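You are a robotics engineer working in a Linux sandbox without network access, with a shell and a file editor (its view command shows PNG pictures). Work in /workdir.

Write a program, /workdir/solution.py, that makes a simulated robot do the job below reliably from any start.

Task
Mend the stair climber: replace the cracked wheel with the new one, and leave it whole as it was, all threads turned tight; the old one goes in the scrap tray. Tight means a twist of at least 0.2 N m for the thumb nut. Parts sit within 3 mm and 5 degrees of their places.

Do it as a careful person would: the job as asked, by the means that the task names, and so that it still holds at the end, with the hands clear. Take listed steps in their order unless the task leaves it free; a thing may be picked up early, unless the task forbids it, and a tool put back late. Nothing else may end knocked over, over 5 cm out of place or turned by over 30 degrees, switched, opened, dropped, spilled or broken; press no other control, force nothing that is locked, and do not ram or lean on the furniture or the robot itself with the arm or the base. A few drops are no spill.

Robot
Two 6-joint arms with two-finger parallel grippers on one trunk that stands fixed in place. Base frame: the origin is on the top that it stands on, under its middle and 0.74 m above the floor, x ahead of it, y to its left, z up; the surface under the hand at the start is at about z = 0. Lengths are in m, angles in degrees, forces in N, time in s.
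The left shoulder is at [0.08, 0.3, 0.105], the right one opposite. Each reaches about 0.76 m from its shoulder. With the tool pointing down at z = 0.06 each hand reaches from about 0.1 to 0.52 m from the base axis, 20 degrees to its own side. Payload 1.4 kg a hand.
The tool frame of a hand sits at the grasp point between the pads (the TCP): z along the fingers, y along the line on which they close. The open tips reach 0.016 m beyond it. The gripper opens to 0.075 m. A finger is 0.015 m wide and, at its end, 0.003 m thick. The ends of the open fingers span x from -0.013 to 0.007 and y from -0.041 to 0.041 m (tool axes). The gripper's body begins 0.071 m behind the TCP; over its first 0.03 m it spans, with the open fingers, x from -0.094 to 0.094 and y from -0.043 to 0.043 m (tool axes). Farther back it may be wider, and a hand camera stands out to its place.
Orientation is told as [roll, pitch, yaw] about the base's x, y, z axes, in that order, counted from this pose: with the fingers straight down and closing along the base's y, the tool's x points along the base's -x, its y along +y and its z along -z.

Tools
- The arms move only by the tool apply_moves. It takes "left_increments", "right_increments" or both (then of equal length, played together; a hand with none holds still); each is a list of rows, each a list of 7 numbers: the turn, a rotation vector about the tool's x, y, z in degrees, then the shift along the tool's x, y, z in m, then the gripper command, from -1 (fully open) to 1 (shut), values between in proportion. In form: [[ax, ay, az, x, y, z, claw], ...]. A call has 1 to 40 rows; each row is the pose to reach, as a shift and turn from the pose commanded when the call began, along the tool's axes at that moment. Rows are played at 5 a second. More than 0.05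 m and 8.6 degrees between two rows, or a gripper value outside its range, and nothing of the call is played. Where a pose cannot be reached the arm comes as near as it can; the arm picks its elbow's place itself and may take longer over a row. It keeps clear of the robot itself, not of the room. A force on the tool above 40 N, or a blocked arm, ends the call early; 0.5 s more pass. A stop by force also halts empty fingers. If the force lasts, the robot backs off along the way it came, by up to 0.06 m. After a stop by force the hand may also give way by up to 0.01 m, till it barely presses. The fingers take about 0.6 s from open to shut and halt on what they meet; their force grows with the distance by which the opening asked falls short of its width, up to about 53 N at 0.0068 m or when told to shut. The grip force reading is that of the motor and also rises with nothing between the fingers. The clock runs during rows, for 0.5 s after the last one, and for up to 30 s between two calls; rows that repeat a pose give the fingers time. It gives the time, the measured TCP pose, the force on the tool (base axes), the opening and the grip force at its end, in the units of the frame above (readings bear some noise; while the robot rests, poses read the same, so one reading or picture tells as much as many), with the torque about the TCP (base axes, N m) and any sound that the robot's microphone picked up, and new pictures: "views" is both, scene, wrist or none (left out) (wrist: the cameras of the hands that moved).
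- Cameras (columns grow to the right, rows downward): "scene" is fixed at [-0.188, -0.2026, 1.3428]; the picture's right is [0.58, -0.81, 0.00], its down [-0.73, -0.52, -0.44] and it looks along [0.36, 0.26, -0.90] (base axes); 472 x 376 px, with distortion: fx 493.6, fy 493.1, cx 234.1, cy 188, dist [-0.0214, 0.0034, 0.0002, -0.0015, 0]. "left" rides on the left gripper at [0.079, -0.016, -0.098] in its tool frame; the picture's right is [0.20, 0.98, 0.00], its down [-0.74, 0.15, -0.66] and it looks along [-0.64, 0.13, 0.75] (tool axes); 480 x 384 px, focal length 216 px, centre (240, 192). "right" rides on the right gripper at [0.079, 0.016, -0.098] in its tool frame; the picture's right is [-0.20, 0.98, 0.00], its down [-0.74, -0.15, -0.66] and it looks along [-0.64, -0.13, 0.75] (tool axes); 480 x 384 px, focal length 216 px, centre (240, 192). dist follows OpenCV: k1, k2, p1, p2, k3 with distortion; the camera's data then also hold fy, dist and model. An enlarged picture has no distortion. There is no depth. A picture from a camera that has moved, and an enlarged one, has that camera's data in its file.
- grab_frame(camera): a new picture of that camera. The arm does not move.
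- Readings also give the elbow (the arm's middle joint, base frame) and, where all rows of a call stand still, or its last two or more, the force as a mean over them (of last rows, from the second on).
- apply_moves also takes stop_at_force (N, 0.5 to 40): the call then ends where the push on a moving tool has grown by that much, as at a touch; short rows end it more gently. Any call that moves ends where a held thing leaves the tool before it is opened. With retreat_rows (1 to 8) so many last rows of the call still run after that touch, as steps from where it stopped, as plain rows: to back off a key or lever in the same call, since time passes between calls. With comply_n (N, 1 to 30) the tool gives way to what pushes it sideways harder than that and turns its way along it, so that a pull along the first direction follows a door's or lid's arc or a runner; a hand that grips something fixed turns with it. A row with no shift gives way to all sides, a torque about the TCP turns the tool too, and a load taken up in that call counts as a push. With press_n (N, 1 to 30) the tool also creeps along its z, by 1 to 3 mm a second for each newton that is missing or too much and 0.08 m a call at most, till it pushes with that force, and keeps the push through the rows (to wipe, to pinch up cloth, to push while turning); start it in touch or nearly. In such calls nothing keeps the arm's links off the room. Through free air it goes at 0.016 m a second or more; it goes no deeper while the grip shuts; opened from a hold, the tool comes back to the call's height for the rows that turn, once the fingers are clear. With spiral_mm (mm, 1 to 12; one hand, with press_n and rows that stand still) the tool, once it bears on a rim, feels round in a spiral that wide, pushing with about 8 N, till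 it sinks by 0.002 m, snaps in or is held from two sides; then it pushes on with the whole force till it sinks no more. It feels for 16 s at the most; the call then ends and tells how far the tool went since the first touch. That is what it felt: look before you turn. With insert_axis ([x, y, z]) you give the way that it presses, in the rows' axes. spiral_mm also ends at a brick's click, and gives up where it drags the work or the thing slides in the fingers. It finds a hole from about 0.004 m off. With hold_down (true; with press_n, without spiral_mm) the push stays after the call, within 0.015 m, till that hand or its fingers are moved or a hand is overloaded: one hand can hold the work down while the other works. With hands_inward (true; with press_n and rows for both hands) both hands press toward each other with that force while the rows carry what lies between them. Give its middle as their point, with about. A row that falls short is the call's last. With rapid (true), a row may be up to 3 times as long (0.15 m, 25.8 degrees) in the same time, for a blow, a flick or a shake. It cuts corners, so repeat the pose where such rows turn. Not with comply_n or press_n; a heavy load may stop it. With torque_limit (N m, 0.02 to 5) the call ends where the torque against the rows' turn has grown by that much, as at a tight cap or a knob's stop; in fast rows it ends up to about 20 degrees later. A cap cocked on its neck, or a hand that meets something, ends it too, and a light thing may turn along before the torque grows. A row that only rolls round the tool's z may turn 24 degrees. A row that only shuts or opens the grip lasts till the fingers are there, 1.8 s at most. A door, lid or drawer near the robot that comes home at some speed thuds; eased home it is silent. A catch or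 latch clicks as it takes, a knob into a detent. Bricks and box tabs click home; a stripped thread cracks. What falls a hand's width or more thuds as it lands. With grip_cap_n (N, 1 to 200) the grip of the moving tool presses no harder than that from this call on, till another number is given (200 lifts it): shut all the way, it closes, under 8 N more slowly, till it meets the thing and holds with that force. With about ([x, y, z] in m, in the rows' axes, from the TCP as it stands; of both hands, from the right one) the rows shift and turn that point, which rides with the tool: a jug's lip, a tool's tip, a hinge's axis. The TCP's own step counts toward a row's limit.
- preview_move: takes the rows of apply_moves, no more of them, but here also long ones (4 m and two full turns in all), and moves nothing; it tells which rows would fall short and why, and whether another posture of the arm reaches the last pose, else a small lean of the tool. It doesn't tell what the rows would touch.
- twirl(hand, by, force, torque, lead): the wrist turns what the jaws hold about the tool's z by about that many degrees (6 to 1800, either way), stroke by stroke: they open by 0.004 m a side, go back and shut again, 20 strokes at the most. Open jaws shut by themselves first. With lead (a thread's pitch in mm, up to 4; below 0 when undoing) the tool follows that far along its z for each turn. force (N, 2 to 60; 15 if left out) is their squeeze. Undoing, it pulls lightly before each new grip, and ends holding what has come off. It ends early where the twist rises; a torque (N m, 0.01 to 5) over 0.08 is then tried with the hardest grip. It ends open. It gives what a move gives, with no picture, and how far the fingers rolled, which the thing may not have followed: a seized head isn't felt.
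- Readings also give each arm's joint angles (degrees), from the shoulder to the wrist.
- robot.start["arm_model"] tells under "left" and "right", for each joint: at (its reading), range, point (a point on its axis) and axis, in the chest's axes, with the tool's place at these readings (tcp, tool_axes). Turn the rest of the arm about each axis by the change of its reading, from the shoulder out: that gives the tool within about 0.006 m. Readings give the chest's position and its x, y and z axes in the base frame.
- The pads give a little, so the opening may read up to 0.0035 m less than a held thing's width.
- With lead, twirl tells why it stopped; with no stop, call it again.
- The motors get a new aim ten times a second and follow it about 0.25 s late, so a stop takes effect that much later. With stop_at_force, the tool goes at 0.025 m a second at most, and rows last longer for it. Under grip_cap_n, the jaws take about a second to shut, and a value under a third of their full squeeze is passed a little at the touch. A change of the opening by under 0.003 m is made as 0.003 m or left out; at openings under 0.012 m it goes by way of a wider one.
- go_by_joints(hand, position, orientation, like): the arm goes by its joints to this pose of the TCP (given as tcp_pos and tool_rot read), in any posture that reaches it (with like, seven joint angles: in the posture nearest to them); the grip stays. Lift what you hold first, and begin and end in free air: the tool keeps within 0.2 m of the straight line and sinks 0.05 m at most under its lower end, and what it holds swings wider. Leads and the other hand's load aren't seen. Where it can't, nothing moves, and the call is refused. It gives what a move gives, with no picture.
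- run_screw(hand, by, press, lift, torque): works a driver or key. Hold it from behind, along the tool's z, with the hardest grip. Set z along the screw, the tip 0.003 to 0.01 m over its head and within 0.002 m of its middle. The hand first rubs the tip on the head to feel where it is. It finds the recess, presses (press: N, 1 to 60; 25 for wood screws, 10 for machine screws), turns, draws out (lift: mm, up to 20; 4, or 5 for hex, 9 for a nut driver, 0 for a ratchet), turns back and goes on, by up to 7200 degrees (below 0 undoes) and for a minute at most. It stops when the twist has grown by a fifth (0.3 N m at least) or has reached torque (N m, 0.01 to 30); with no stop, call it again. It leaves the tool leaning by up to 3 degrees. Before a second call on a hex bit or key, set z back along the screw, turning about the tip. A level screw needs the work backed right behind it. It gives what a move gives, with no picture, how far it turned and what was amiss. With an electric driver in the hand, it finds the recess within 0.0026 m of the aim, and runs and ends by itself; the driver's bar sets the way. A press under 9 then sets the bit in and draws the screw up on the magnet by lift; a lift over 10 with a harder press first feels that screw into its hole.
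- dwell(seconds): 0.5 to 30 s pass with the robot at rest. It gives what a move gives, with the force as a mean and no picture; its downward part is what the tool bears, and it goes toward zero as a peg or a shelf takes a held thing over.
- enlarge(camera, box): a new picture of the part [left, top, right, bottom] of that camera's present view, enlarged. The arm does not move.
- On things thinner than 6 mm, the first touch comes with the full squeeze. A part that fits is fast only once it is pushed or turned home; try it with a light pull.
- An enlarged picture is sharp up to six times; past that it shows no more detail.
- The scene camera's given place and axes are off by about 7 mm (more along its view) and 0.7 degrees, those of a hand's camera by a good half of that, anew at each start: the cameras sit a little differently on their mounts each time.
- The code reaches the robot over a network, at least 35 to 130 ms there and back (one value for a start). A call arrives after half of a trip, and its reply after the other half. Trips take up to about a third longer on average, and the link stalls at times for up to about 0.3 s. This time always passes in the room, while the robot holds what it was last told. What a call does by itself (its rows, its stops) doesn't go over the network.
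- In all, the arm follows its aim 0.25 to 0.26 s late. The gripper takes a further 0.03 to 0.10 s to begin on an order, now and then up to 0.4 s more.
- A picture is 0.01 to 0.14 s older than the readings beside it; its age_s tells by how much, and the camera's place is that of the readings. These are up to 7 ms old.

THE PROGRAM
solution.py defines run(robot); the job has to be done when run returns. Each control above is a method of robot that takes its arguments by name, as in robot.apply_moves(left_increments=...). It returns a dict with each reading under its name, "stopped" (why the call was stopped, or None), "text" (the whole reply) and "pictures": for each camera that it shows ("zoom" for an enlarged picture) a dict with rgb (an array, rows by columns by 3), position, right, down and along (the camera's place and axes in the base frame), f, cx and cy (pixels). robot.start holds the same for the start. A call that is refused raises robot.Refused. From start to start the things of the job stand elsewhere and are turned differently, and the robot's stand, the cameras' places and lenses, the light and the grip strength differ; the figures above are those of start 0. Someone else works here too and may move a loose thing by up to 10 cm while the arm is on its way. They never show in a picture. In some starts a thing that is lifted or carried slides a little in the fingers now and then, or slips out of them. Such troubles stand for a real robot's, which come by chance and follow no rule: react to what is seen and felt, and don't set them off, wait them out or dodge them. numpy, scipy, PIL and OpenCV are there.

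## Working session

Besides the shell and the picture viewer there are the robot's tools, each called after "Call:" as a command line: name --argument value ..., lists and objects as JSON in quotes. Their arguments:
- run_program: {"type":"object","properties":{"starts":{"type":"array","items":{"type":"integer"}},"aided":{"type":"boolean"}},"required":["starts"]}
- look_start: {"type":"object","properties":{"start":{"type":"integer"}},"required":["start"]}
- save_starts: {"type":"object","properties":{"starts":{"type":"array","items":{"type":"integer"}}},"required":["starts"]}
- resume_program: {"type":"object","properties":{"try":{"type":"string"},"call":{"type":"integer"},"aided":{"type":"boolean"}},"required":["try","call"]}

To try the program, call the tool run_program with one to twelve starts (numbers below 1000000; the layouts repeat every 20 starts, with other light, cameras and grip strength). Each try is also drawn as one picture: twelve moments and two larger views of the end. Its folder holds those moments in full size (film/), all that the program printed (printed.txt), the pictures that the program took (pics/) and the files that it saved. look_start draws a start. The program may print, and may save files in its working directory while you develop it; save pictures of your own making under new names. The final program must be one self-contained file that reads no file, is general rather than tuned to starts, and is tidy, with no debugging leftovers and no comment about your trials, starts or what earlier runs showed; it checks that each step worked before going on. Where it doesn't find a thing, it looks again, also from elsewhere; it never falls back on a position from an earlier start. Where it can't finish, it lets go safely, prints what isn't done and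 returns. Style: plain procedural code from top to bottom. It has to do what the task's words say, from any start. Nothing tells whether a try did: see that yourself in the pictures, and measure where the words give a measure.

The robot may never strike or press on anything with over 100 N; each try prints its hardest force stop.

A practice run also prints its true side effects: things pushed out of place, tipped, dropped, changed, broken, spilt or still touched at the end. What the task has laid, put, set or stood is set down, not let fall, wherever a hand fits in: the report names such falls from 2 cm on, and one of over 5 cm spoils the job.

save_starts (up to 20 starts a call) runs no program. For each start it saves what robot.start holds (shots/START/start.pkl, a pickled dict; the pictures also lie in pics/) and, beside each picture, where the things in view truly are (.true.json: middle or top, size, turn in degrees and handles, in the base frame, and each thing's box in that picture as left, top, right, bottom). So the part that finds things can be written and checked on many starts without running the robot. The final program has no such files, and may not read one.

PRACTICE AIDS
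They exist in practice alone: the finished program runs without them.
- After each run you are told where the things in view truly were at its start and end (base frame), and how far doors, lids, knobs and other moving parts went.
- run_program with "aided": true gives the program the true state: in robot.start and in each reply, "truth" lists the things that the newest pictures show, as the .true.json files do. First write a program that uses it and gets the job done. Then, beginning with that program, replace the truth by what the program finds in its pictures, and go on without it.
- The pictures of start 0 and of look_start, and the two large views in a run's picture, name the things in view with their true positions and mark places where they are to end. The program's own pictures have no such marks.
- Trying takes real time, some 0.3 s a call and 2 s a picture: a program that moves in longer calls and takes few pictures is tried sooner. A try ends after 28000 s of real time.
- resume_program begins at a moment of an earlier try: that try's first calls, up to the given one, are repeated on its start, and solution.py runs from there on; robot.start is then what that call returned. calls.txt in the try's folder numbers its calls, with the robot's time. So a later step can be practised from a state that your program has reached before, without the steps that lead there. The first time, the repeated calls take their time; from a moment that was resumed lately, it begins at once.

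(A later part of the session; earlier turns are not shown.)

View /workdir/tmp/m.png

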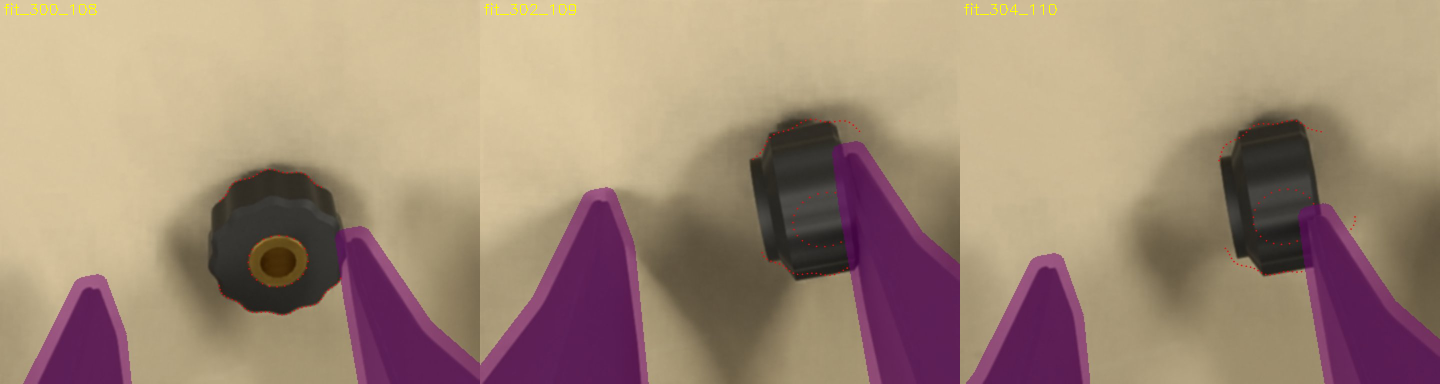

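```bash
cd /workdir && cat build.sh && wc -l src/*.py && cat src/a_head.py src/b_shapes.py
```

```text
#!/bin/bash
# usage: build.sh [experiment.py]  (dev build)
cd /workdir
python3 - "$@" <<'P'
import sys,glob
parts=sorted(glob.glob('src/[a-y]_*.py'))
if sys.argv[1:]!=['final']: parts+=['src/z_dev.py']+sys.argv[1:]
open('solution.py','w').write('\n\n'.join(open(p).read().rstrip('\n')+'\n' for p in parts))
P
python3 -m py_compile solution.py
  129 src/a_head.py
  169 src/b_shapes.py
  247 src/c_vision.py
  201 src/d_arm.py
  144 src/e_sense.py
  152 src/f_bench.py
  234 src/g_handle.py
  150 src/h_nuts.py
  128 src/i_job.py
  107 src/z_dev.py
 1661 total
"""Mend the stair climber: change its cracked wheel and close it up again.

Poses are 4 x 4 matrices. The arm's readings are off by millimetres and degrees, so the hand's
camera measures each part by fitting its outline, and the arm is steered by those measurements.
"""
import cv2
import numpy as np
from scipy.ndimage import distance_transform_edt, map_coordinates
from scipy.spatial.transform import Rotation

# The climber (m). Its frame lies on the bench under its middle, x toward the front axle.
# A part's frame lies in the middle of its foot.
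AXLE_CIRCLE = 0.054
WHEEL_SEAT, PLATE_SEAT, NUT_SEAT, STUD_TOP = 0.025, 0.066, 0.071, 0.080
THREAD_PITCH, THREAD_LENGTH = 0.001, 0.006
TIGHT = 0.45  # N m beyond the wrist's own friction; the task asks for 0.2

# The edges that the cameras see.
BOARD = {"back": -0.0649, "front": 0.0849, "side": 0.085, "top": 0.0182, "foot": 0.001}
STAR = {"corner": 0.0232, "side": 0.014, "end": 0.0138, "top": 0.0044, "foot": 0.0006,
        "hole": 0.0057, "boss": 0.0269, "lower": 0.0197}
WHEEL = {"rim": 0.02805, "rim height": 0.0305, "bore": 0.00575, "hub": 0.0396}
NUT = {"ring": 0.00546, "ring height": 0.0149, "radius": 0.01245, "lobe": 0.00036, "top": 0.0138, "foot": 0.0036}
TRAY = {"length": 0.16, "width": 0.12, "rim": 0.035, "floor": 0.004}

# For each kind of part: its size, its width where it is gripped, and the TCP's height over its foot.
KINDS = {"nut": {"radius": 0.014, "height": 0.015, "width": 0.0245, "grip": 0.020},
         "plate": {"radius": 0.068, "height": 0.027, "width": 0.029, "grip": 0.025},
         "wheel": {"radius": 0.038, "height": 0.040, "width": 0.023, "grip": 0.0475},
         "tray": {"radius": 0.1, "height": 0.035}}

# The hand and the arm.
TIP, PADS = 0.016, 0.012  # the fingers' ends, and where they grip, lie this far beyond the TCP
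FULL_OPENING, FINGER_ROOM = 0.075, 0.018
JOINTS = [0, 1, 3, 4, 5, 6]  # of the seven joint readings, the ones that exist
LAG = np.array([0.4, 0.9, 0.8, 0.65, 0.6, 0.55])  # degrees by which friction holds each joint back
DOWN = np.diag([-1.0, 1.0, -1.0])
UP = np.array([0.0, 0.0, 1.0])

# Picture channels; each outline names the one that is higher inside it than outside.
LIGHT, DARK, TEAL, WOOD, WARM, RED = range(6)


class Trouble(Exception):
    """A step can't be finished."""


class Slipped(Exception):
    """The held part has left the fingers."""


# ---------------------------------------------------------------- geometry

def pose(position=(0, 0, 0), rotation=None):
    T = np.eye(4)
    T[:3, 3] = position
    if rotation is not None:
        T[:3, :3] = rotation
    return T


def turn(vector):
    """Rotation matrix of a rotation vector in radians."""
    return cv2.Rodrigues(np.asarray(vector, float))[0]


def turn_vector(rotation):
    return Rotation.from_matrix(rotation).as_rotvec()


def level(position, yaw=0.0):
    return pose(position, turn(UP * np.radians(yaw)))


def toward(yaw):
    return np.array([np.cos(np.radians(yaw)), np.sin(np.radians(yaw)), 0.0])


def hand_down(position, yaw):
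    return level(position, yaw) @ pose(rotation=DOWN)


def raised(T, height):
    return pose((0, 0, height)) @ T


def pitched(angle):
    """A turn of the tool about the line on which the fingertips close."""
    return pose(UP * PADS) @ pose(rotation=turn((0, np.radians(angle), 0))) @ pose(-UP * PADS)


def inverse(T):
    return pose(-T[:3, :3].T @ T[:3, 3], T[:3, :3].T)


def carry(T, points):
    return np.asarray(points) @ T[:3, :3].T + T[:3, 3]


def difference(A, B):
    """Shift and turn, in base axes, that take pose B to pose A."""
    return np.r_[A[:3, 3] - B[:3, 3], turn_vector(A[:3, :3] @ B[:3, :3].T)]


def nudged(T, step):
    return pose(T[:3, 3] + step[:3], turn(step[3:]) @ T[:3, :3])


def spun(T, angle):
    return nudged(T, np.r_[0, 0, 0, UP * np.radians(angle)])


def heading(T):
    return np.degrees(np.arctan2(-T[0, 1], T[1, 1]))


def lean(T):
    return np.degrees(np.arccos(min(1.0, abs(T[2, 2]))))


def wrapped(angle, period=360.0):
    return (angle + period / 2) % period - period / 2


def distance(a, b):
    return float(np.hypot(a[0] - b[0], a[1] - b[1]))


AXLES = [toward(120 * k) * AXLE_CIRCLE for k in range(3)]
# ---------------------------------------------------------------- outlines of the parts
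# An outline is an array with a row for each point: place, tangent, outward normal, channel.
# Solids are upright cylinders: x, y, radius, foot, top.

def circle(centre, radius, channel, count):
    angle = (np.arange(count) + 0.5) * 2 * np.pi / count
    out = np.c_[np.cos(angle), np.sin(angle), np.zeros(count)]
    return np.c_[centre + radius * out, np.cross(UP, out), out, np.full(count, channel)]


def segment(a, b, channel, count, out=None):
    a, b = np.asarray(a, float), np.asarray(b, float)
    along = (b - a) / np.linalg.norm(b - a)
    out = np.cross(along, UP) if out is None else out
    share = (np.arange(count)[:, None] + 0.5) / count
    return np.c_[a + share * (b - a), np.tile(np.r_[along, out, channel], (count, 1))]


def placed(outline, T):
    R = T[:3, :3].T
    return np.c_[carry(T, outline[:, :3]), outline[:, 3:6] @ R, outline[:, 6:9] @ R, outline[:, 9]]


def with_walls(outline, eye, foot):
    """Where a wall faces the eye, the silhouette runs along its foot."""
    facing = ((eye - outline[:, :3]) * outline[:, 6:9]).sum(1) > 0
    outline = outline.copy()
    outline[facing, 2] = foot
    return outline


def in_sight(outline, eye, solids):
    """The points of an outline that no solid hides from the eye."""
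    if not len(solids):
        return outline
    solids = np.asarray(solids)
    points, rays = outline[:, None, :3], (eye - outline[:, :3])[:, None]
    enter = np.clip((solids[:, 3] - points[..., 2]) / rays[..., 2], 0, 1)
    leave = np.clip((solids[:, 4] - points[..., 2]) / rays[..., 2], 0, 1)
    offset = solids[:, :2] - points[..., :2]
    share = (offset * rays[..., :2]).sum(-1) / ((rays[..., :2] ** 2).sum(-1) + 1e-12)
    gap = np.linalg.norm(offset - np.clip(share, enter, leave)[..., None] * rays[..., :2], axis=-1)
    hidden = (gap < solids[:, 2]) & (solids[:, 4] > points[..., 2] + 0.0015)
    return outline[~hidden.any(1)]


def solids_of(kind, T):
    x, y, foot = T[:3, 3]
    if kind == "nut":
        return [[x, y, 0.0137, foot, foot + 0.015]]
    if kind == "wheel":
        return [[x, y, 0.039, foot + 0.003, foot + 0.028], [x, y, 0.013, foot, foot + 0.040]]
    if kind == "tray":
        return [[*point[:2], 0.008, foot, foot + TRAY["rim"]] for point in carry(T, tray_outline(UP)[:, :3])]
    arms = [[*carry(T, axle * t)[:2], 0.0235 - 0.009 * t, foot, foot + 0.005]
            for axle in AXLES for t in np.linspace(0.15, 1, 6)]
    return arms + [[x, y, 0.016, foot, foot + 0.027]]


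def star_outline(top):
    corner, side = toward(-60) * STAR["corner"] + UP * top, np.array([AXLE_CIRCLE, -STAR["side"], top])
    mirror = np.array([1, -1, 1])
    end = circle(AXLES[0] + UP * top, STAR["end"], TEAL, 24)
    arm = np.vstack([segment(corner, side, TEAL, 12), end[end[:, 6] > 0.2],
                     segment(side * mirror, corner * mirror, TEAL, 12)])
    return np.vstack([placed(arm, level((0, 0, 0), 120 * k)) for k in range(3)])


def plate_outline(eye):
    rim = in_sight(with_walls(star_outline(STAR["top"]), eye, STAR["foot"]), eye, [[0, 0, 0.016, 0, STAR["boss"]]])
    return np.vstack([rim, circle(UP * STAR["boss"], STAR["hole"], DARK, 20)])


def rim_outline(eye):
    return in_sight(circle(UP * WHEEL["rim height"], WHEEL["rim"], LIGHT, 48), eye, [[0, 0, 0.013, 0, WHEEL["hub"]]])


def wheel_outline(eye):
    return np.vstack([rim_outline(eye), circle(UP * WHEEL["hub"], WHEEL["bore"], DARK, 16)])


def ring_outline(eye):
    return circle(UP * NUT["ring height"], NUT["ring"], WARM, 24)


def nut_outline(eye):
    """The brass ring and the silhouette of the twelve lobes."""
    lobes = circle(UP * NUT["top"], 1.0, DARK, 96)
    angle = np.arctan2(lobes[:, 1], lobes[:, 0])[:, None]
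    along, out = lobes[:, 3:6].copy(), lobes[:, 6:9].copy()
    slope = -12 * NUT["lobe"] * np.sin(12 * angle) / NUT["radius"]
    lobes[:, :2] *= NUT["radius"] + NUT["lobe"] * np.cos(12 * angle)
    lobes[:, 3:9] = np.c_[along + slope * out, out - slope * along]
    facing = out[:, :2] @ eye[:2] - NUT["radius"]
    lobes[facing > 0, 2] = NUT["foot"]
    return np.vstack([ring_outline(eye), lobes[abs(facing) > 0.45 * np.hypot(*eye[:2])]])


def tray_outline(eye):
    x, y = TRAY["length"] / 2, TRAY["width"] / 2
    corners = np.array([(-x, -y, TRAY["rim"]), (x, -y, TRAY["rim"]), (x, y, TRAY["rim"]), (-x, y, TRAY["rim"])])
    return with_walls(np.vstack([segment(corners[k - 1], corners[k], RED, 24)[2:-2] for k in range(4)]), eye, 0.0)


LOOSE_OUTLINES = {"nut": nut_outline, "wheel": wheel_outline, "plate": plate_outline, "tray": tray_outline}
MOUNTED_OUTLINES = {"nut": ring_outline, "wheel": rim_outline, "plate": plate_outline}


def mounted(job):
    return [part for part in job["parts"] if part["place"] == "climber"]


def climber_solids(job, but=None):
    studs = [[*axle[:2], 0.005, 0.02, STUD_TOP] for axle in AXLES]
    return studs + [solid for part in mounted(job) if part is not but for solid in solids_of(part["kind"], part["seat"])]


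def climber_outline(eye, job):
    """The outline of the board and of the parts that sit in their seats now."""
    corners = [(BOARD[end], side * BOARD["side"], BOARD["top"])
               for end, side in (("back", -1), ("front", -1), ("front", 1), ("back", 1))]
    base = with_walls(np.vstack([segment(corners[k - 1], corners[k], WOOD, 20) for k in range(4)]), eye, BOARD["foot"])
    if job["plate"]["place"] != "climber":
        star = with_walls(star_outline(STAR["top"]), eye, STAR["foot"])
        base = np.vstack([base, placed(star, pose(UP * STAR["lower"]))])
    pieces = [in_sight(base, eye, climber_solids(job))]
    for part in mounted(job):
        if part["seated"]:
            own = MOUNTED_OUTLINES[part["kind"]](carry(inverse(part["seat"]), eye))
            pieces.append(in_sight(placed(own, part["seat"]), eye, climber_solids(job, but=part)))
    return np.vstack(pieces)


def finger_outline(opening):
    """The silhouette of the fingertips, in the tool's frame."""
    parts = []
    for side in (1, -1):
        def at(x, thick, z):
            return np.array([x, side * (opening / 2 + thick), z])
        outward = np.array([0.0, side, 0.0])
        parts += [segment(at(0.0057, 0.0031, 0.0143), at(0.0057, 0.0072, -0.008), DARK, 14, outward),
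                  segment(at(0.0057, 0.0088, -0.0135), at(0.0057, 0.0135, -0.025), DARK, 8, outward),
                  segment(at(0.0057, 0.0012, 0.0167), at(0.0057, 0.0023, 0.0167), DARK, 5, UP),
                  segment(at(0.0045, 0, 0.016), at(-0.0042, 0, 0.016), DARK, 8, -outward)]
    return np.vstack(parts)


def finger_hulls(opening):
    """Convex pieces that make up the fingers and their rail, in the tool's frame."""
    sections = [(0.017, -0.006, 0.003), (-0.010, -0.025, 0.008), (-0.054, -0.05, 0.026), (-0.08, -0.09, 0.03)]
    hulls = []
    for side in (1, -1):
        slices = [[(x, side * (opening / 2 + t), z) for x in (0.006, back) for t in (0, thick)]
                  for z, back, thick in sections]
        hulls += [np.array(a + b) for a, b in zip(slices, slices[1:])]
    hulls.append(np.array([(x, y, z) for x in (-0.09, -0.004) for y in (-0.06, 0.06) for z in (-0.058, -0.09)]))
    return hulls


def hull_of(solid):
    x, y, radius, foot, top = solid
    return np.vstack([circle(np.array([x, y, z]), radius * 1.04, 0, 12)[:, :3] for z in (foot, top)])


def hand_points(opening):
    """Points over the underside of the fingers, the gripper's body and the camera, in the tool's frame."""
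    fingers = [hull[:4] + share * (hull[4:] - hull[:4]) for hull in finger_hulls(opening)[:-1] for share in (0, 0.5)]
    body = [(x, y, -0.058 if x < 0 else -0.071) for x in np.linspace(-0.094, 0.094, 9) for y in (-0.05, -0.02, 0.02, 0.05)]
    return np.vstack(fingers + [body])
```

```bash
cd /workdir && cat src/c_vision.py src/d_arm.py
```

```text
# ---------------------------------------------------------------- pictures

def make_view(picture, camera=None):
    """A picture with its channels; camera is its pose, if not the one that it came with."""
    rgb = cv2.GaussianBlur(np.asarray(picture["rgb"], np.float32), (0, 0), 0.8)
    r, g, b = rgb.transpose(2, 0, 1)
    light = (r + g + b) / 3
    return {"rgb": rgb, "channels": np.stack([light, -light, (g + b) / 2 - r, r - b, r, r - g]),
            "camera": camera_pose(picture) if camera is None else camera,
            "f": picture["f"], "centre": np.array([picture["cx"], picture["cy"]]) - 0.5,
            "k1": picture["dist"][0] if "dist" in picture else 0.0,
            "open": np.ones(light.shape, np.uint8)}


def camera_pose(picture):
    axes = np.array([picture["right"], picture["down"], picture["along"]], float).T
    return pose(picture["position"], Rotation.from_matrix(axes).as_matrix())


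def project(view, points):
    local = (np.asarray(points) - view["camera"][:3, 3]) @ view["camera"][:3, :3]
    flat = local[..., :2] / np.maximum(local[..., 2:], 1e-3)
    if view["k1"]:
        flat = flat * (1 + view["k1"] * np.minimum((flat ** 2).sum(-1, keepdims=True), 1.0))
    return view["centre"] + view["f"] * flat


def covered(view, hulls, margin):
    """The view without what these convex bodies hide."""
    mask = view["open"].copy()
    for hull in hulls:
        corners = cv2.convexHull(np.clip(project(view, hull), -5000, 5000).astype(np.int32))
        cv2.fillConvexPoly(mask, corners, 0)
        cv2.polylines(mask, [corners], True, 0, max(1, int(2 * margin * view["f"] / 0.12)))
    return dict(view, open=mask)


def is_open(view, pixels):
    height, width = view["open"].shape
    u, v = np.round(pixels).astype(int).T
    inside = (u > 3) & (u < width - 4) & (v > 3) & (v < height - 4)
    return inside & (view["open"][np.clip(v, 0, height - 1), np.clip(u, 0, width - 1)] > 0)


def trace(view, shape, T):
    """The shape's outline as the view shows it: points, pixels, normals in the picture, channels."""
    outline = placed(shape(carry(inverse(T), view["camera"][:3, 3])), T)
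    outline = outline[is_open(view, project(view, outline[:, :3]))]
    points = outline[:, :3]
    pixels = project(view, points)
    along = project(view, points + 1e-4 * outline[:, 3:6]) - pixels
    normals = np.c_[along[:, 1], -along[:, 0]] / (np.linalg.norm(along, axis=1, keepdims=True) + 1e-12)
    outward = project(view, points + 1e-4 * outline[:, 6:9]) - pixels
    return points, pixels, normals * np.sign((outward * normals).sum(1, keepdims=True)), outline[:, 9]


def edge_offsets(view, pixels, normals, channels, reach):
    """How far along each normal the picture's edge lies, and whether there is one."""
    steps = np.arange(-reach - 2, reach + 3)
    sideways = np.array([-1.5, 0, 1.5])[:, None] * normals[:, None, None, ::-1] * [1, -1]
    grid = pixels[:, None, None] + steps[:, None, None] * normals[:, None, None] + sideways
    layer = np.broadcast_to(channels[:, None, None], grid.shape[:3])
    profile = map_coordinates(view["channels"], [layer, grid[..., 1], grid[..., 0]], order=1, mode="nearest").mean(2)
    fall = (profile[:, :-2] - profile[:, 2:]) / 2
    best = 1 + np.argmax(fall[:, 1:-1] * np.exp(-0.5 * (steps[2:-2] / reach) ** 2), axis=1)
    before, peak, after = (fall[np.arange(len(best)), best + k] for k in (-1, 0, 1))
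    offset = steps[1:-1][best] + 0.5 * (before - after) / np.minimum(before - 2 * peak + after, -1e-6)
    return offset, (peak > 2.5) & (peak >= before) & (peak >= after)


def slide_to_edges(view, shape, T, span):
    """Shifts the pose across the view, by up to span (m), to where the outline meets most edges."""
    _, pixels, normals, channels = trace(view, shape, T)
    if len(pixels) < 10:
        return T
    depth = (T[:3, 3] - view["camera"][:3, 3]) @ view["camera"][:3, 2]
    scale = view["f"] / depth
    step = max(1.5, span * scale / 16)
    soft = np.stack([cv2.GaussianBlur(c, (0, 0), 0.6 * step) for c in view["channels"]])
    line = np.arange(-16, 17) * step
    line = line[abs(line) <= span * scale + 0.01]
    shifts = np.stack(np.meshgrid(line, line), -1).reshape(-1, 2)
    height, width = view["open"].shape

    def level_at(offset):
        at = np.round(pixels + offset * normals + shifts[:, None]).astype(int)
        return soft[channels.astype(int), np.clip(at[..., 1], 0, height - 1), np.clip(at[..., 0], 0, width - 1)]

    best = shifts[np.argmax(np.tanh((level_at(-step) - level_at(step)) / 20).mean(1))]
    return pose(view["camera"][:3, :2] @ best / scale) @ T


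def fit_pose(view, shape, guess, spread, span):
    """Fits a shape's pose to the edges in the view.

    spread is how far the guess may be off: three lengths (m) and three angles (degrees), in the
    shape's axes. Returns the pose and its support: the share of the outline that lies on edges.
    """
    axes, camera = np.kron(np.eye(2), guess[:3, :3]), view["camera"]
    prior = axes @ np.diag(1 / np.r_[spread[:3], np.radians(spread[3:])] ** 2) @ axes.T
    T = slide_to_edges(view, shape, guess, span) if span else guess
    widths = [0.01, 0.007, 0.005, 0.0035, 0.0025, 0.0016, 0.001, 0.0007, 0.0005, 0.0005]
    for width in [w for w in widths if w <= max(0.0035, 0.6 * max(spread[:3]))]:
        points, pixels, normals, channels = trace(view, shape, T)
        if len(points) < 8:
            return guess, 0.0
        depth = (points - camera[:3, 3]) @ camera[:3, 2]
        reach = int(np.clip(round(width * view["f"] / np.median(depth)), 2, 200))
        offsets, found = edge_offsets(view, pixels, normals, channels, reach)
        inward = -(normals * (pixels - view["centre"])).sum(1) / view["f"]
        slope = np.c_[normals, inward] @ camera[:3, :3].T * (view["f"] / depth)[:, None]
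        rows, offsets, step = np.c_[slope, np.cross(points - T[:3, 3], slope)][found], offsets[found], np.zeros(6)
        for _ in range(4):
            left = offsets - rows @ step
            weight = (abs(left) < reach) / (reach ** 2 / 4 + 4 * left ** 2)
            step = np.linalg.solve(rows.T @ (rows * weight[:, None]) + prior,
                                   rows.T @ (weight * offsets) + prior @ difference(guess, T))
        T = nudged(T, step)
    whole = len(shape(carry(inverse(T), camera[:3, 3])))
    return T, float((abs(offsets - rows @ step) < reach / 2).sum() / max(len(points), 0.4 * whole))


def best_fit(view, shape, guess, spread, span, enough):
    """Fits from the guess and, till the support is enough, from guesses around it: pose, support."""
    axes = np.kron(np.eye(2), guess[:3, :3])
    size = np.r_[spread[:3], np.radians(spread[3:])]
    changes = [np.zeros(6)] + [sign * np.eye(6)[k] for k in (2, 3, 4, 5) for sign in (1, -1)]
    best = (guess, 0.0)
    for change in changes:
        T, support = fit_pose(view, shape, nudged(guess, axes @ (0.7 * change * size)), spread, span)
        if support > best[1]:
            best = (T, support)
        if support > enough:
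            break
    return best


# ---------------------------------------------------------------- finding things on the bench

def ground_grid(centre, half, pitch):
    line = np.arange(-half, half + pitch / 2, pitch)
    return np.stack(np.meshgrid(centre[0] + line, centre[1] + line, indexing="ij"), -1)


def from_above(view, grid, height):
    """The picture laid onto a level plane, and where on it the picture shows something."""
    points = np.concatenate([grid, np.full(grid.shape[:2] + (1,), height)], -1)
    pixels = np.clip(project(view, points), -1e4, 1e4).astype(np.float32)
    rgb = cv2.remap(view["rgb"], pixels[..., 0], pixels[..., 1], cv2.INTER_LINEAR)
    shown = cv2.remap(view["open"], pixels[..., 0], pixels[..., 1], cv2.INTER_NEAREST) > 0
    ahead = (points - view["camera"][:3, 3]) @ view["camera"][:3, 2] > 0.02
    return rgb, shown & ahead


def colour_at(view, points):
    pixels = project(view, points)
    return np.stack([map_coordinates(view["rgb"][..., k], pixels.T[::-1], order=1, mode="nearest")
                     for k in range(3)], -1)


def tealness(rgb):
    return ((rgb[..., 1] + rgb[..., 2]) / 2 - rgb[..., 0]) / (rgb.mean(-1) + 15)


def redness(rgb):
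    return (rgb[..., 0] - rgb[..., 1] - np.abs(rgb[..., 1] - rgb[..., 2])) / (rgb[..., 0] + 20)


def peaks(score, grid, gap, least):
    """The best places of a score map, best first, as cells of the grid."""
    score, found = score.copy(), []
    while len(found) < 8 and score.max() > least:
        cell = np.unravel_index(np.argmax(score), score.shape)
        found.append(cell)
        score[np.linalg.norm(grid - grid[cell], axis=-1) < gap] = -np.inf
    return found


def find_stars(view, centre, half, foot):
    """Where a star plate with its foot at this height may lie, best first."""
    pitch = 0.002
    grid = ground_grid(centre, half, pitch)
    rgb, shown = from_above(view, grid, foot + 0.005)
    teal = (np.clip((tealness(rgb) - 0.15) / 0.2, 0, 1) * shown).astype(np.float32)
    scores, yaws = [], np.arange(-60, 60, 4)
    for yaw in yaws:
        corners = carry(level((0, 0, 0), yaw), star_outline(0)[:, :3])[:, 1::-1]
        inside = cv2.fillPoly(np.zeros((85, 85), np.float32), [np.round(corners / pitch + 42).astype(np.int32)], 1)
        around = cv2.dilate(inside, np.ones((11, 11))) - inside
        scores.append(cv2.filter2D(teal, -1, inside / inside.sum() - around / around.sum(),
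                                   borderType=cv2.BORDER_CONSTANT))
    best = np.argmax(scores, axis=0)
    return [level((*grid[cell], foot), yaws[best[cell]]) for cell in peaks(np.max(scores, axis=0), grid, 0.06, 0.4)]


def find_rings(view, centre, half, height, inner, outer, channel, least):
    """Where a light round patch lies within a darker ring, best first."""
    pitch = (outer - inner) / 4
    grid = ground_grid(centre, half, pitch)
    rgb, shown = from_above(view, grid, height)
    value = np.log(10 + (rgb[..., 0] if channel == WARM else rgb.mean(-1)))
    contrasts = []
    for angle in np.arange(16) * np.pi / 8:
        shifts = [-np.round(np.array([np.cos(angle), np.sin(angle)]) * r / pitch).astype(int) for r in (inner, outer)]
        both = np.roll(shown, shifts[0], (0, 1)) & np.roll(shown, shifts[1], (0, 1))
        contrasts.append(both * np.clip(np.roll(value, shifts[0], (0, 1)) - np.roll(value, shifts[1], (0, 1)), -1, 0.9))
    score = np.sort(contrasts, axis=0)[2:10].mean(0)
    return [level((*grid[cell], 0)) for cell in peaks(score, grid, 2 * outer, least)]


def find_tray(view, centre, half):
    """The middle of the largest patch of red, if that is large enough."""
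    pitch = 0.003
    grid = ground_grid(centre, half, pitch)
    rgb, shown = from_above(view, grid, 0.025)
    red = cv2.morphologyEx(((redness(rgb) > 0.3) & shown).astype(np.uint8), cv2.MORPH_OPEN, np.ones((3, 3)))
    count, labels, stats, _ = cv2.connectedComponentsWithStats(red)
    if count < 2 or stats[1:, cv2.CC_STAT_AREA].max() * pitch ** 2 < 0.002:
        return []
    cells = grid[labels == 1 + np.argmax(stats[1:, cv2.CC_STAT_AREA])]
    middle, (width, length), angle = cv2.minAreaRect(cells.astype(np.float32))
    return [level((*middle, 0), angle + (90 if length > width else 0) + across) for across in (0, 90)]


def find_parts(view, kind, centre, half):
    """Where a thing of this kind may lie on the bench, best first."""
    if kind == "tray":
        return find_tray(view, centre, half)
    if kind == "plate":
        return find_stars(view, centre, half, 0.0)
    if kind == "wheel":
        return find_rings(view, centre, half, 0.03, 0.024, 0.032, LIGHT, 0.4)
    return find_rings(view, centre, half, 0.015, 0.0044, 0.009, WARM, 0.3)


def bare_bench(view, grid):
    """Where the view shows the bench's own colour, and where it shows anything at all."""
    rgb, shown = from_above(view, grid, 0.0)
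    light = rgb.mean(-1) + 1
    hue = rgb / light[..., None]
    warm = shown & (hue[..., 0] - hue[..., 2] > 0.08) & (redness(rgb) < 0.1)
    if warm.sum() < 20:
        return np.zeros_like(shown), shown
    like = np.linalg.norm(hue - np.median(hue[warm], axis=0), axis=-1) < 0.085
    return shown & like & (light > 0.45 * np.median(light[warm])), shown


# ---------------------------------------------------------------- moving an arm
# An arm keeps q (its joint readings), aim (the joints last commanded) and offset (what has to be
# added to q to get where the tool truly is).

def make_arm(robot, side):
    model, chest = robot.start["arm_model"][side], np.array(robot.start["chest position"])
    axes = np.array(model["axis"], float)[JOINTS]
    arm = {"robot": robot, "side": side, "at": np.array(model["at"], float)[JOINTS],
           "range": np.array(model["range"], float)[JOINTS], "points": np.array(model["point"])[JOINTS] + chest,
           "axes": axes / np.linalg.norm(axes, axis=1, keepdims=True),
           "tool_at": pose(model["tcp"] + chest, Rotation.from_matrix(np.transpose(model["tool_axes"])).as_matrix()),
           "offset": np.zeros(6), "claw": -1.0, "held": None, "grasp": None, "calibrated": False}
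    read(arm, robot.start)
    picture = robot.start["pictures"][side]
    arm["mount"] = inverse(forward(arm, arm["q"])[0]) @ camera_pose(picture)
    arm["lens"] = make_view(picture, np.eye(4))
    arm["aim"], arm["rest"] = arm["q"], arm["q"]
    return arm


def forward(arm, q):
    """The tool's pose at these joint angles, and how it changes with each degree of them."""
    T, points, axes = np.eye(4), [], []
    for point, axis, angle in zip(arm["points"], arm["axes"], np.radians(q - arm["at"])):
        points.append(carry(T, point))
        axes.append(T[:3, :3] @ axis)
        rotation = turn(axis * angle)
        T = T @ pose(point - rotation @ point, rotation)
    T = T @ arm["tool_at"]
    return T, np.radians(np.c_[np.cross(axes, T[:3, 3] - points), axes]).T


def bearing(arm, position):
    """The direction in which the arm stretches to get there."""
    return np.degrees(np.arctan2(position[1] - arm["points"][0, 1], position[0] - arm["points"][0, 0]))


def stretch(arm, position):
    return distance(position, arm["points"][0])


def roll(arm, T):
    """A tool pose's yaw, counted on from the bearing as the wrist has to turn."""
    return bearing(arm, T[:3, 3]) + wrapped(heading(T) - bearing(arm, T[:3, 3]))


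def solve(arm, T, seed=None):
    """The joint angles for a pose, or None."""
    facing, senses = bearing(arm, T[:3, 3]), np.sign(arm["axes"][:, 2])
    q = np.r_[facing * senses[0], arm["at"][1:5], (roll(arm, T) - facing) * senses[5]] if seed is None else seed
    for _ in range(25):
        reached, slopes = forward(arm, q)
        miss = difference(T, reached)
        if np.abs(miss).max() < 1e-6:
            return q
        step = np.linalg.solve(slopes.T @ slopes + 1e-10 * np.eye(6), slopes.T @ miss)
        q = q + step * min(1.0, 30 / np.abs(step).max())
    return None


def room(arm, q):
    """Degrees left to the nearest end of a joint."""
    return -np.inf if q is None else min((q - arm["range"][:, 0]).min(), (arm["range"][:, 1] - q).min())


def joints_for(arm, T, seed=None):
    """The readings at which the tool truly has this pose, or None."""
    q = solve(arm, T, seed)
    return None if q is None else q - arm["offset"]


def leaning(arm, T, angle):
    """The pose with the fingers leant away from the shoulder, about their ends."""
    ends = pose(UP * PADS)
    return nudged(T @ ends, np.r_[0, 0, 0, np.radians(angle) * toward(bearing(arm, T[:3, 3]) - 90)]) @ inverse(ends)


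def eased(arm, T, seed=None):
    """The joints for a pose, leaning the hand as little as its wrist requires."""
    angle = 0.0
    while angle < 45:
        q = joints_for(arm, leaning(arm, T, angle), seed)
        if room(arm, q) > 2:
            return q
        angle += min(3.0, 0.6 * (2.1 - room(arm, q)))
    raise Trouble("a place is out of the arm's reach")


def tool(arm):
    return forward(arm, arm["q"] + arm["offset"])[0]


def read(arm, reply):
    side = arm["side"]
    rotation = Rotation.from_euler("xyz", reply[side + "_tool_rot"], degrees=True).as_matrix() @ DOWN
    coarse = np.array(reply[side + "_joint angles"], float)[JOINTS]
    fine = solve(arm, pose(reply[side + "_tcp_pos"], rotation), coarse)
    arm["q"] = coarse if fine is None else fine
    arm["opening"] = reply[side + "_width"]
    arm["reply"] = reply


def increments(arm, joints):
    """The rows that take the tool from its commanded pose through the poses at these joints."""
    steps = [inverse(forward(arm, arm["aim"])[0]) @ forward(arm, q)[0] for q in joints]
    return {arm["side"] + "_increments":
            [np.r_[np.degrees(turn_vector(T[:3, :3])), T[:3, 3], arm["claw"]].round(6).tolist() for T in steps]}


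def command(arm, aims, opening=None, **options):
    """Sets the fingers, if told to, and plays these joint aims. Returns why the move was stopped, if it was."""
    if opening is not None:
        arm["claw"] = float(np.clip(1 - 2 * opening / FULL_OPENING, -1, 1))
        aims = [arm["aim"]] + list(aims)
    longest_turn = 24 if options.get("rapid") else 7.5
    rows = [arm["aim"]]
    for aim in aims:
        step = difference(forward(arm, aim)[0], forward(arm, rows[-1])[0])
        count = int(max(np.linalg.norm(step[:3]) / 0.04, np.degrees(np.linalg.norm(step[3:])) / longest_turn)) + 1
        rows += list(np.linspace(rows[-1], aim, count + 1)[1:])
    for first in range(1, len(rows), 40):
        reply = arm["robot"].apply_moves(**increments(arm, rows[first:first + 40]), **options)
        read(arm, reply)
        arm["aim"] = arm["q"] if reply["stopped"] else rows[first:first + 40][-1]
        if arm["held"] and arm["opening"] < KINDS[arm["held"]["kind"]]["width"] - 0.008:
            raise Slipped
        if reply["stopped"]:
            return reply["stopped"]
    return None


def correct_aim(arm, miss):
    """What a joint misses in free air shows how far its aim is off."""
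    if "out of reach" not in arm["reply"]["text"]:
        arm["aim"] = arm["aim"] + miss


def follow(arm, path, free=True, **options):
    """Leads the joints along a path, each aim ahead of it by what friction holds back."""
    steps = np.diff([arm["q"]] + list(path), axis=0)
    moving = np.abs(steps).sum(0) > 0.12
    aims = list(path + LAG * np.sign(steps) * moving)
    stopped = command(arm, aims + aims[-1:] * 2, **options)
    if free and not stopped:
        steady = (abs(np.sign(steps[-3:]).sum(0)) == 3) & (abs(steps[-3:].sum(0)) > 0.8)
        correct_aim(arm, steady * np.clip(0.6 * (arm["q"] - path[-1]), -1, 1))
    return stopped


def line(arm, start, end, pace):
    """The joints along a straight way between two poses, bent round the shoulder and rolling as the wrist allows."""
    first, last = roll(arm, start), roll(arm, end)
    step = difference(spun(end, first - last), start)
    count = int(max(np.linalg.norm(step[:3]) / pace, np.hypot(last - first, np.degrees(np.linalg.norm(step[3:]))) / 7)) + 1
    nearest, path = min(stretch(arm, start[:3, 3]), stretch(arm, end[:3, 3]), 0.2), [None]
    for share in np.arange(1, count + 1) / count:
        T = spun(nudged(start, share * step), share * (last - first))
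        T[:3, 3] += max(0.0, nearest - stretch(arm, T[:3, 3])) * toward(bearing(arm, T[:3, 3]))
        path.append(eased(arm, T, path[-1]))
    return path[1:]


def clears_body(arm, T):
    """Whether the arm gets down to this pose, and a little beyond, without meeting the robot's own body."""
    if stretch(arm, T[:3, 3]) > 0.22 and np.hypot(*T[:2, 3]) > 0.25:
        return True
    beyond = pose(-0.006 * (toward(bearing(arm, T[:3, 3])) + UP)) @ T
    path = line(arm, tool(arm), raised(T, 0.08), 0.05)[-39:] + [eased(arm, beyond)]
    return "body" not in arm["robot"].preview_move(**increments(arm, path))["text"]


def move(arm, T, pace=0.02, **options):
    return follow(arm, line(arm, tool(arm), T, pace), **options)


def settle(arm, T, tolerance=0.0006, tries=4):
    """Brings the tool to a pose in free air, from above, with all play taken up for a descent."""
    goal = eased(arm, T)
    slopes = forward(arm, goal)[1]
    sinking = np.linalg.solve(slopes, [0, 0, -0.012, 0, 0, 0])
    sinking = np.where(np.abs(sinking) > 0.25, np.sign(sinking) * np.maximum(np.abs(sinking), 0.9), 0.0)
    for _ in range(tries):
        sideways = (sinking == 0) * (np.abs(goal - arm["q"]) > 0.06)
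        back = goal - sinking - 0.9 * sideways
        back = np.clip(back, arm["range"][:, 0] + 1, arm["range"][:, 1] - 1)
        away = np.sign(back - arm["q"]) * (back != goal)
        ramp = [back + share * (goal - back) + LAG * np.sign(goal - back) for share in (0.25, 0.5, 0.75, 1, 1, 1, 1)]
        command(arm, [back + LAG * away] * 3 + ramp)
        correct_aim(arm, (back != goal) * np.clip(arm["q"] - goal, -3, 3))
        miss = slopes @ (arm["q"] - goal)
        if np.linalg.norm(miss[:2]) < tolerance and np.linalg.norm(np.r_[miss[2], 0.1 * miss[3:]]) < 2.5 * tolerance:
            break


def grip(arm, opening, **options):
    command(arm, [], opening, **options)


def relax(arm):
    """Takes the push off whatever the tool bears on."""
    command(arm, [(arm["aim"] + arm["q"]) / 2, arm["q"], arm["q"]])
```

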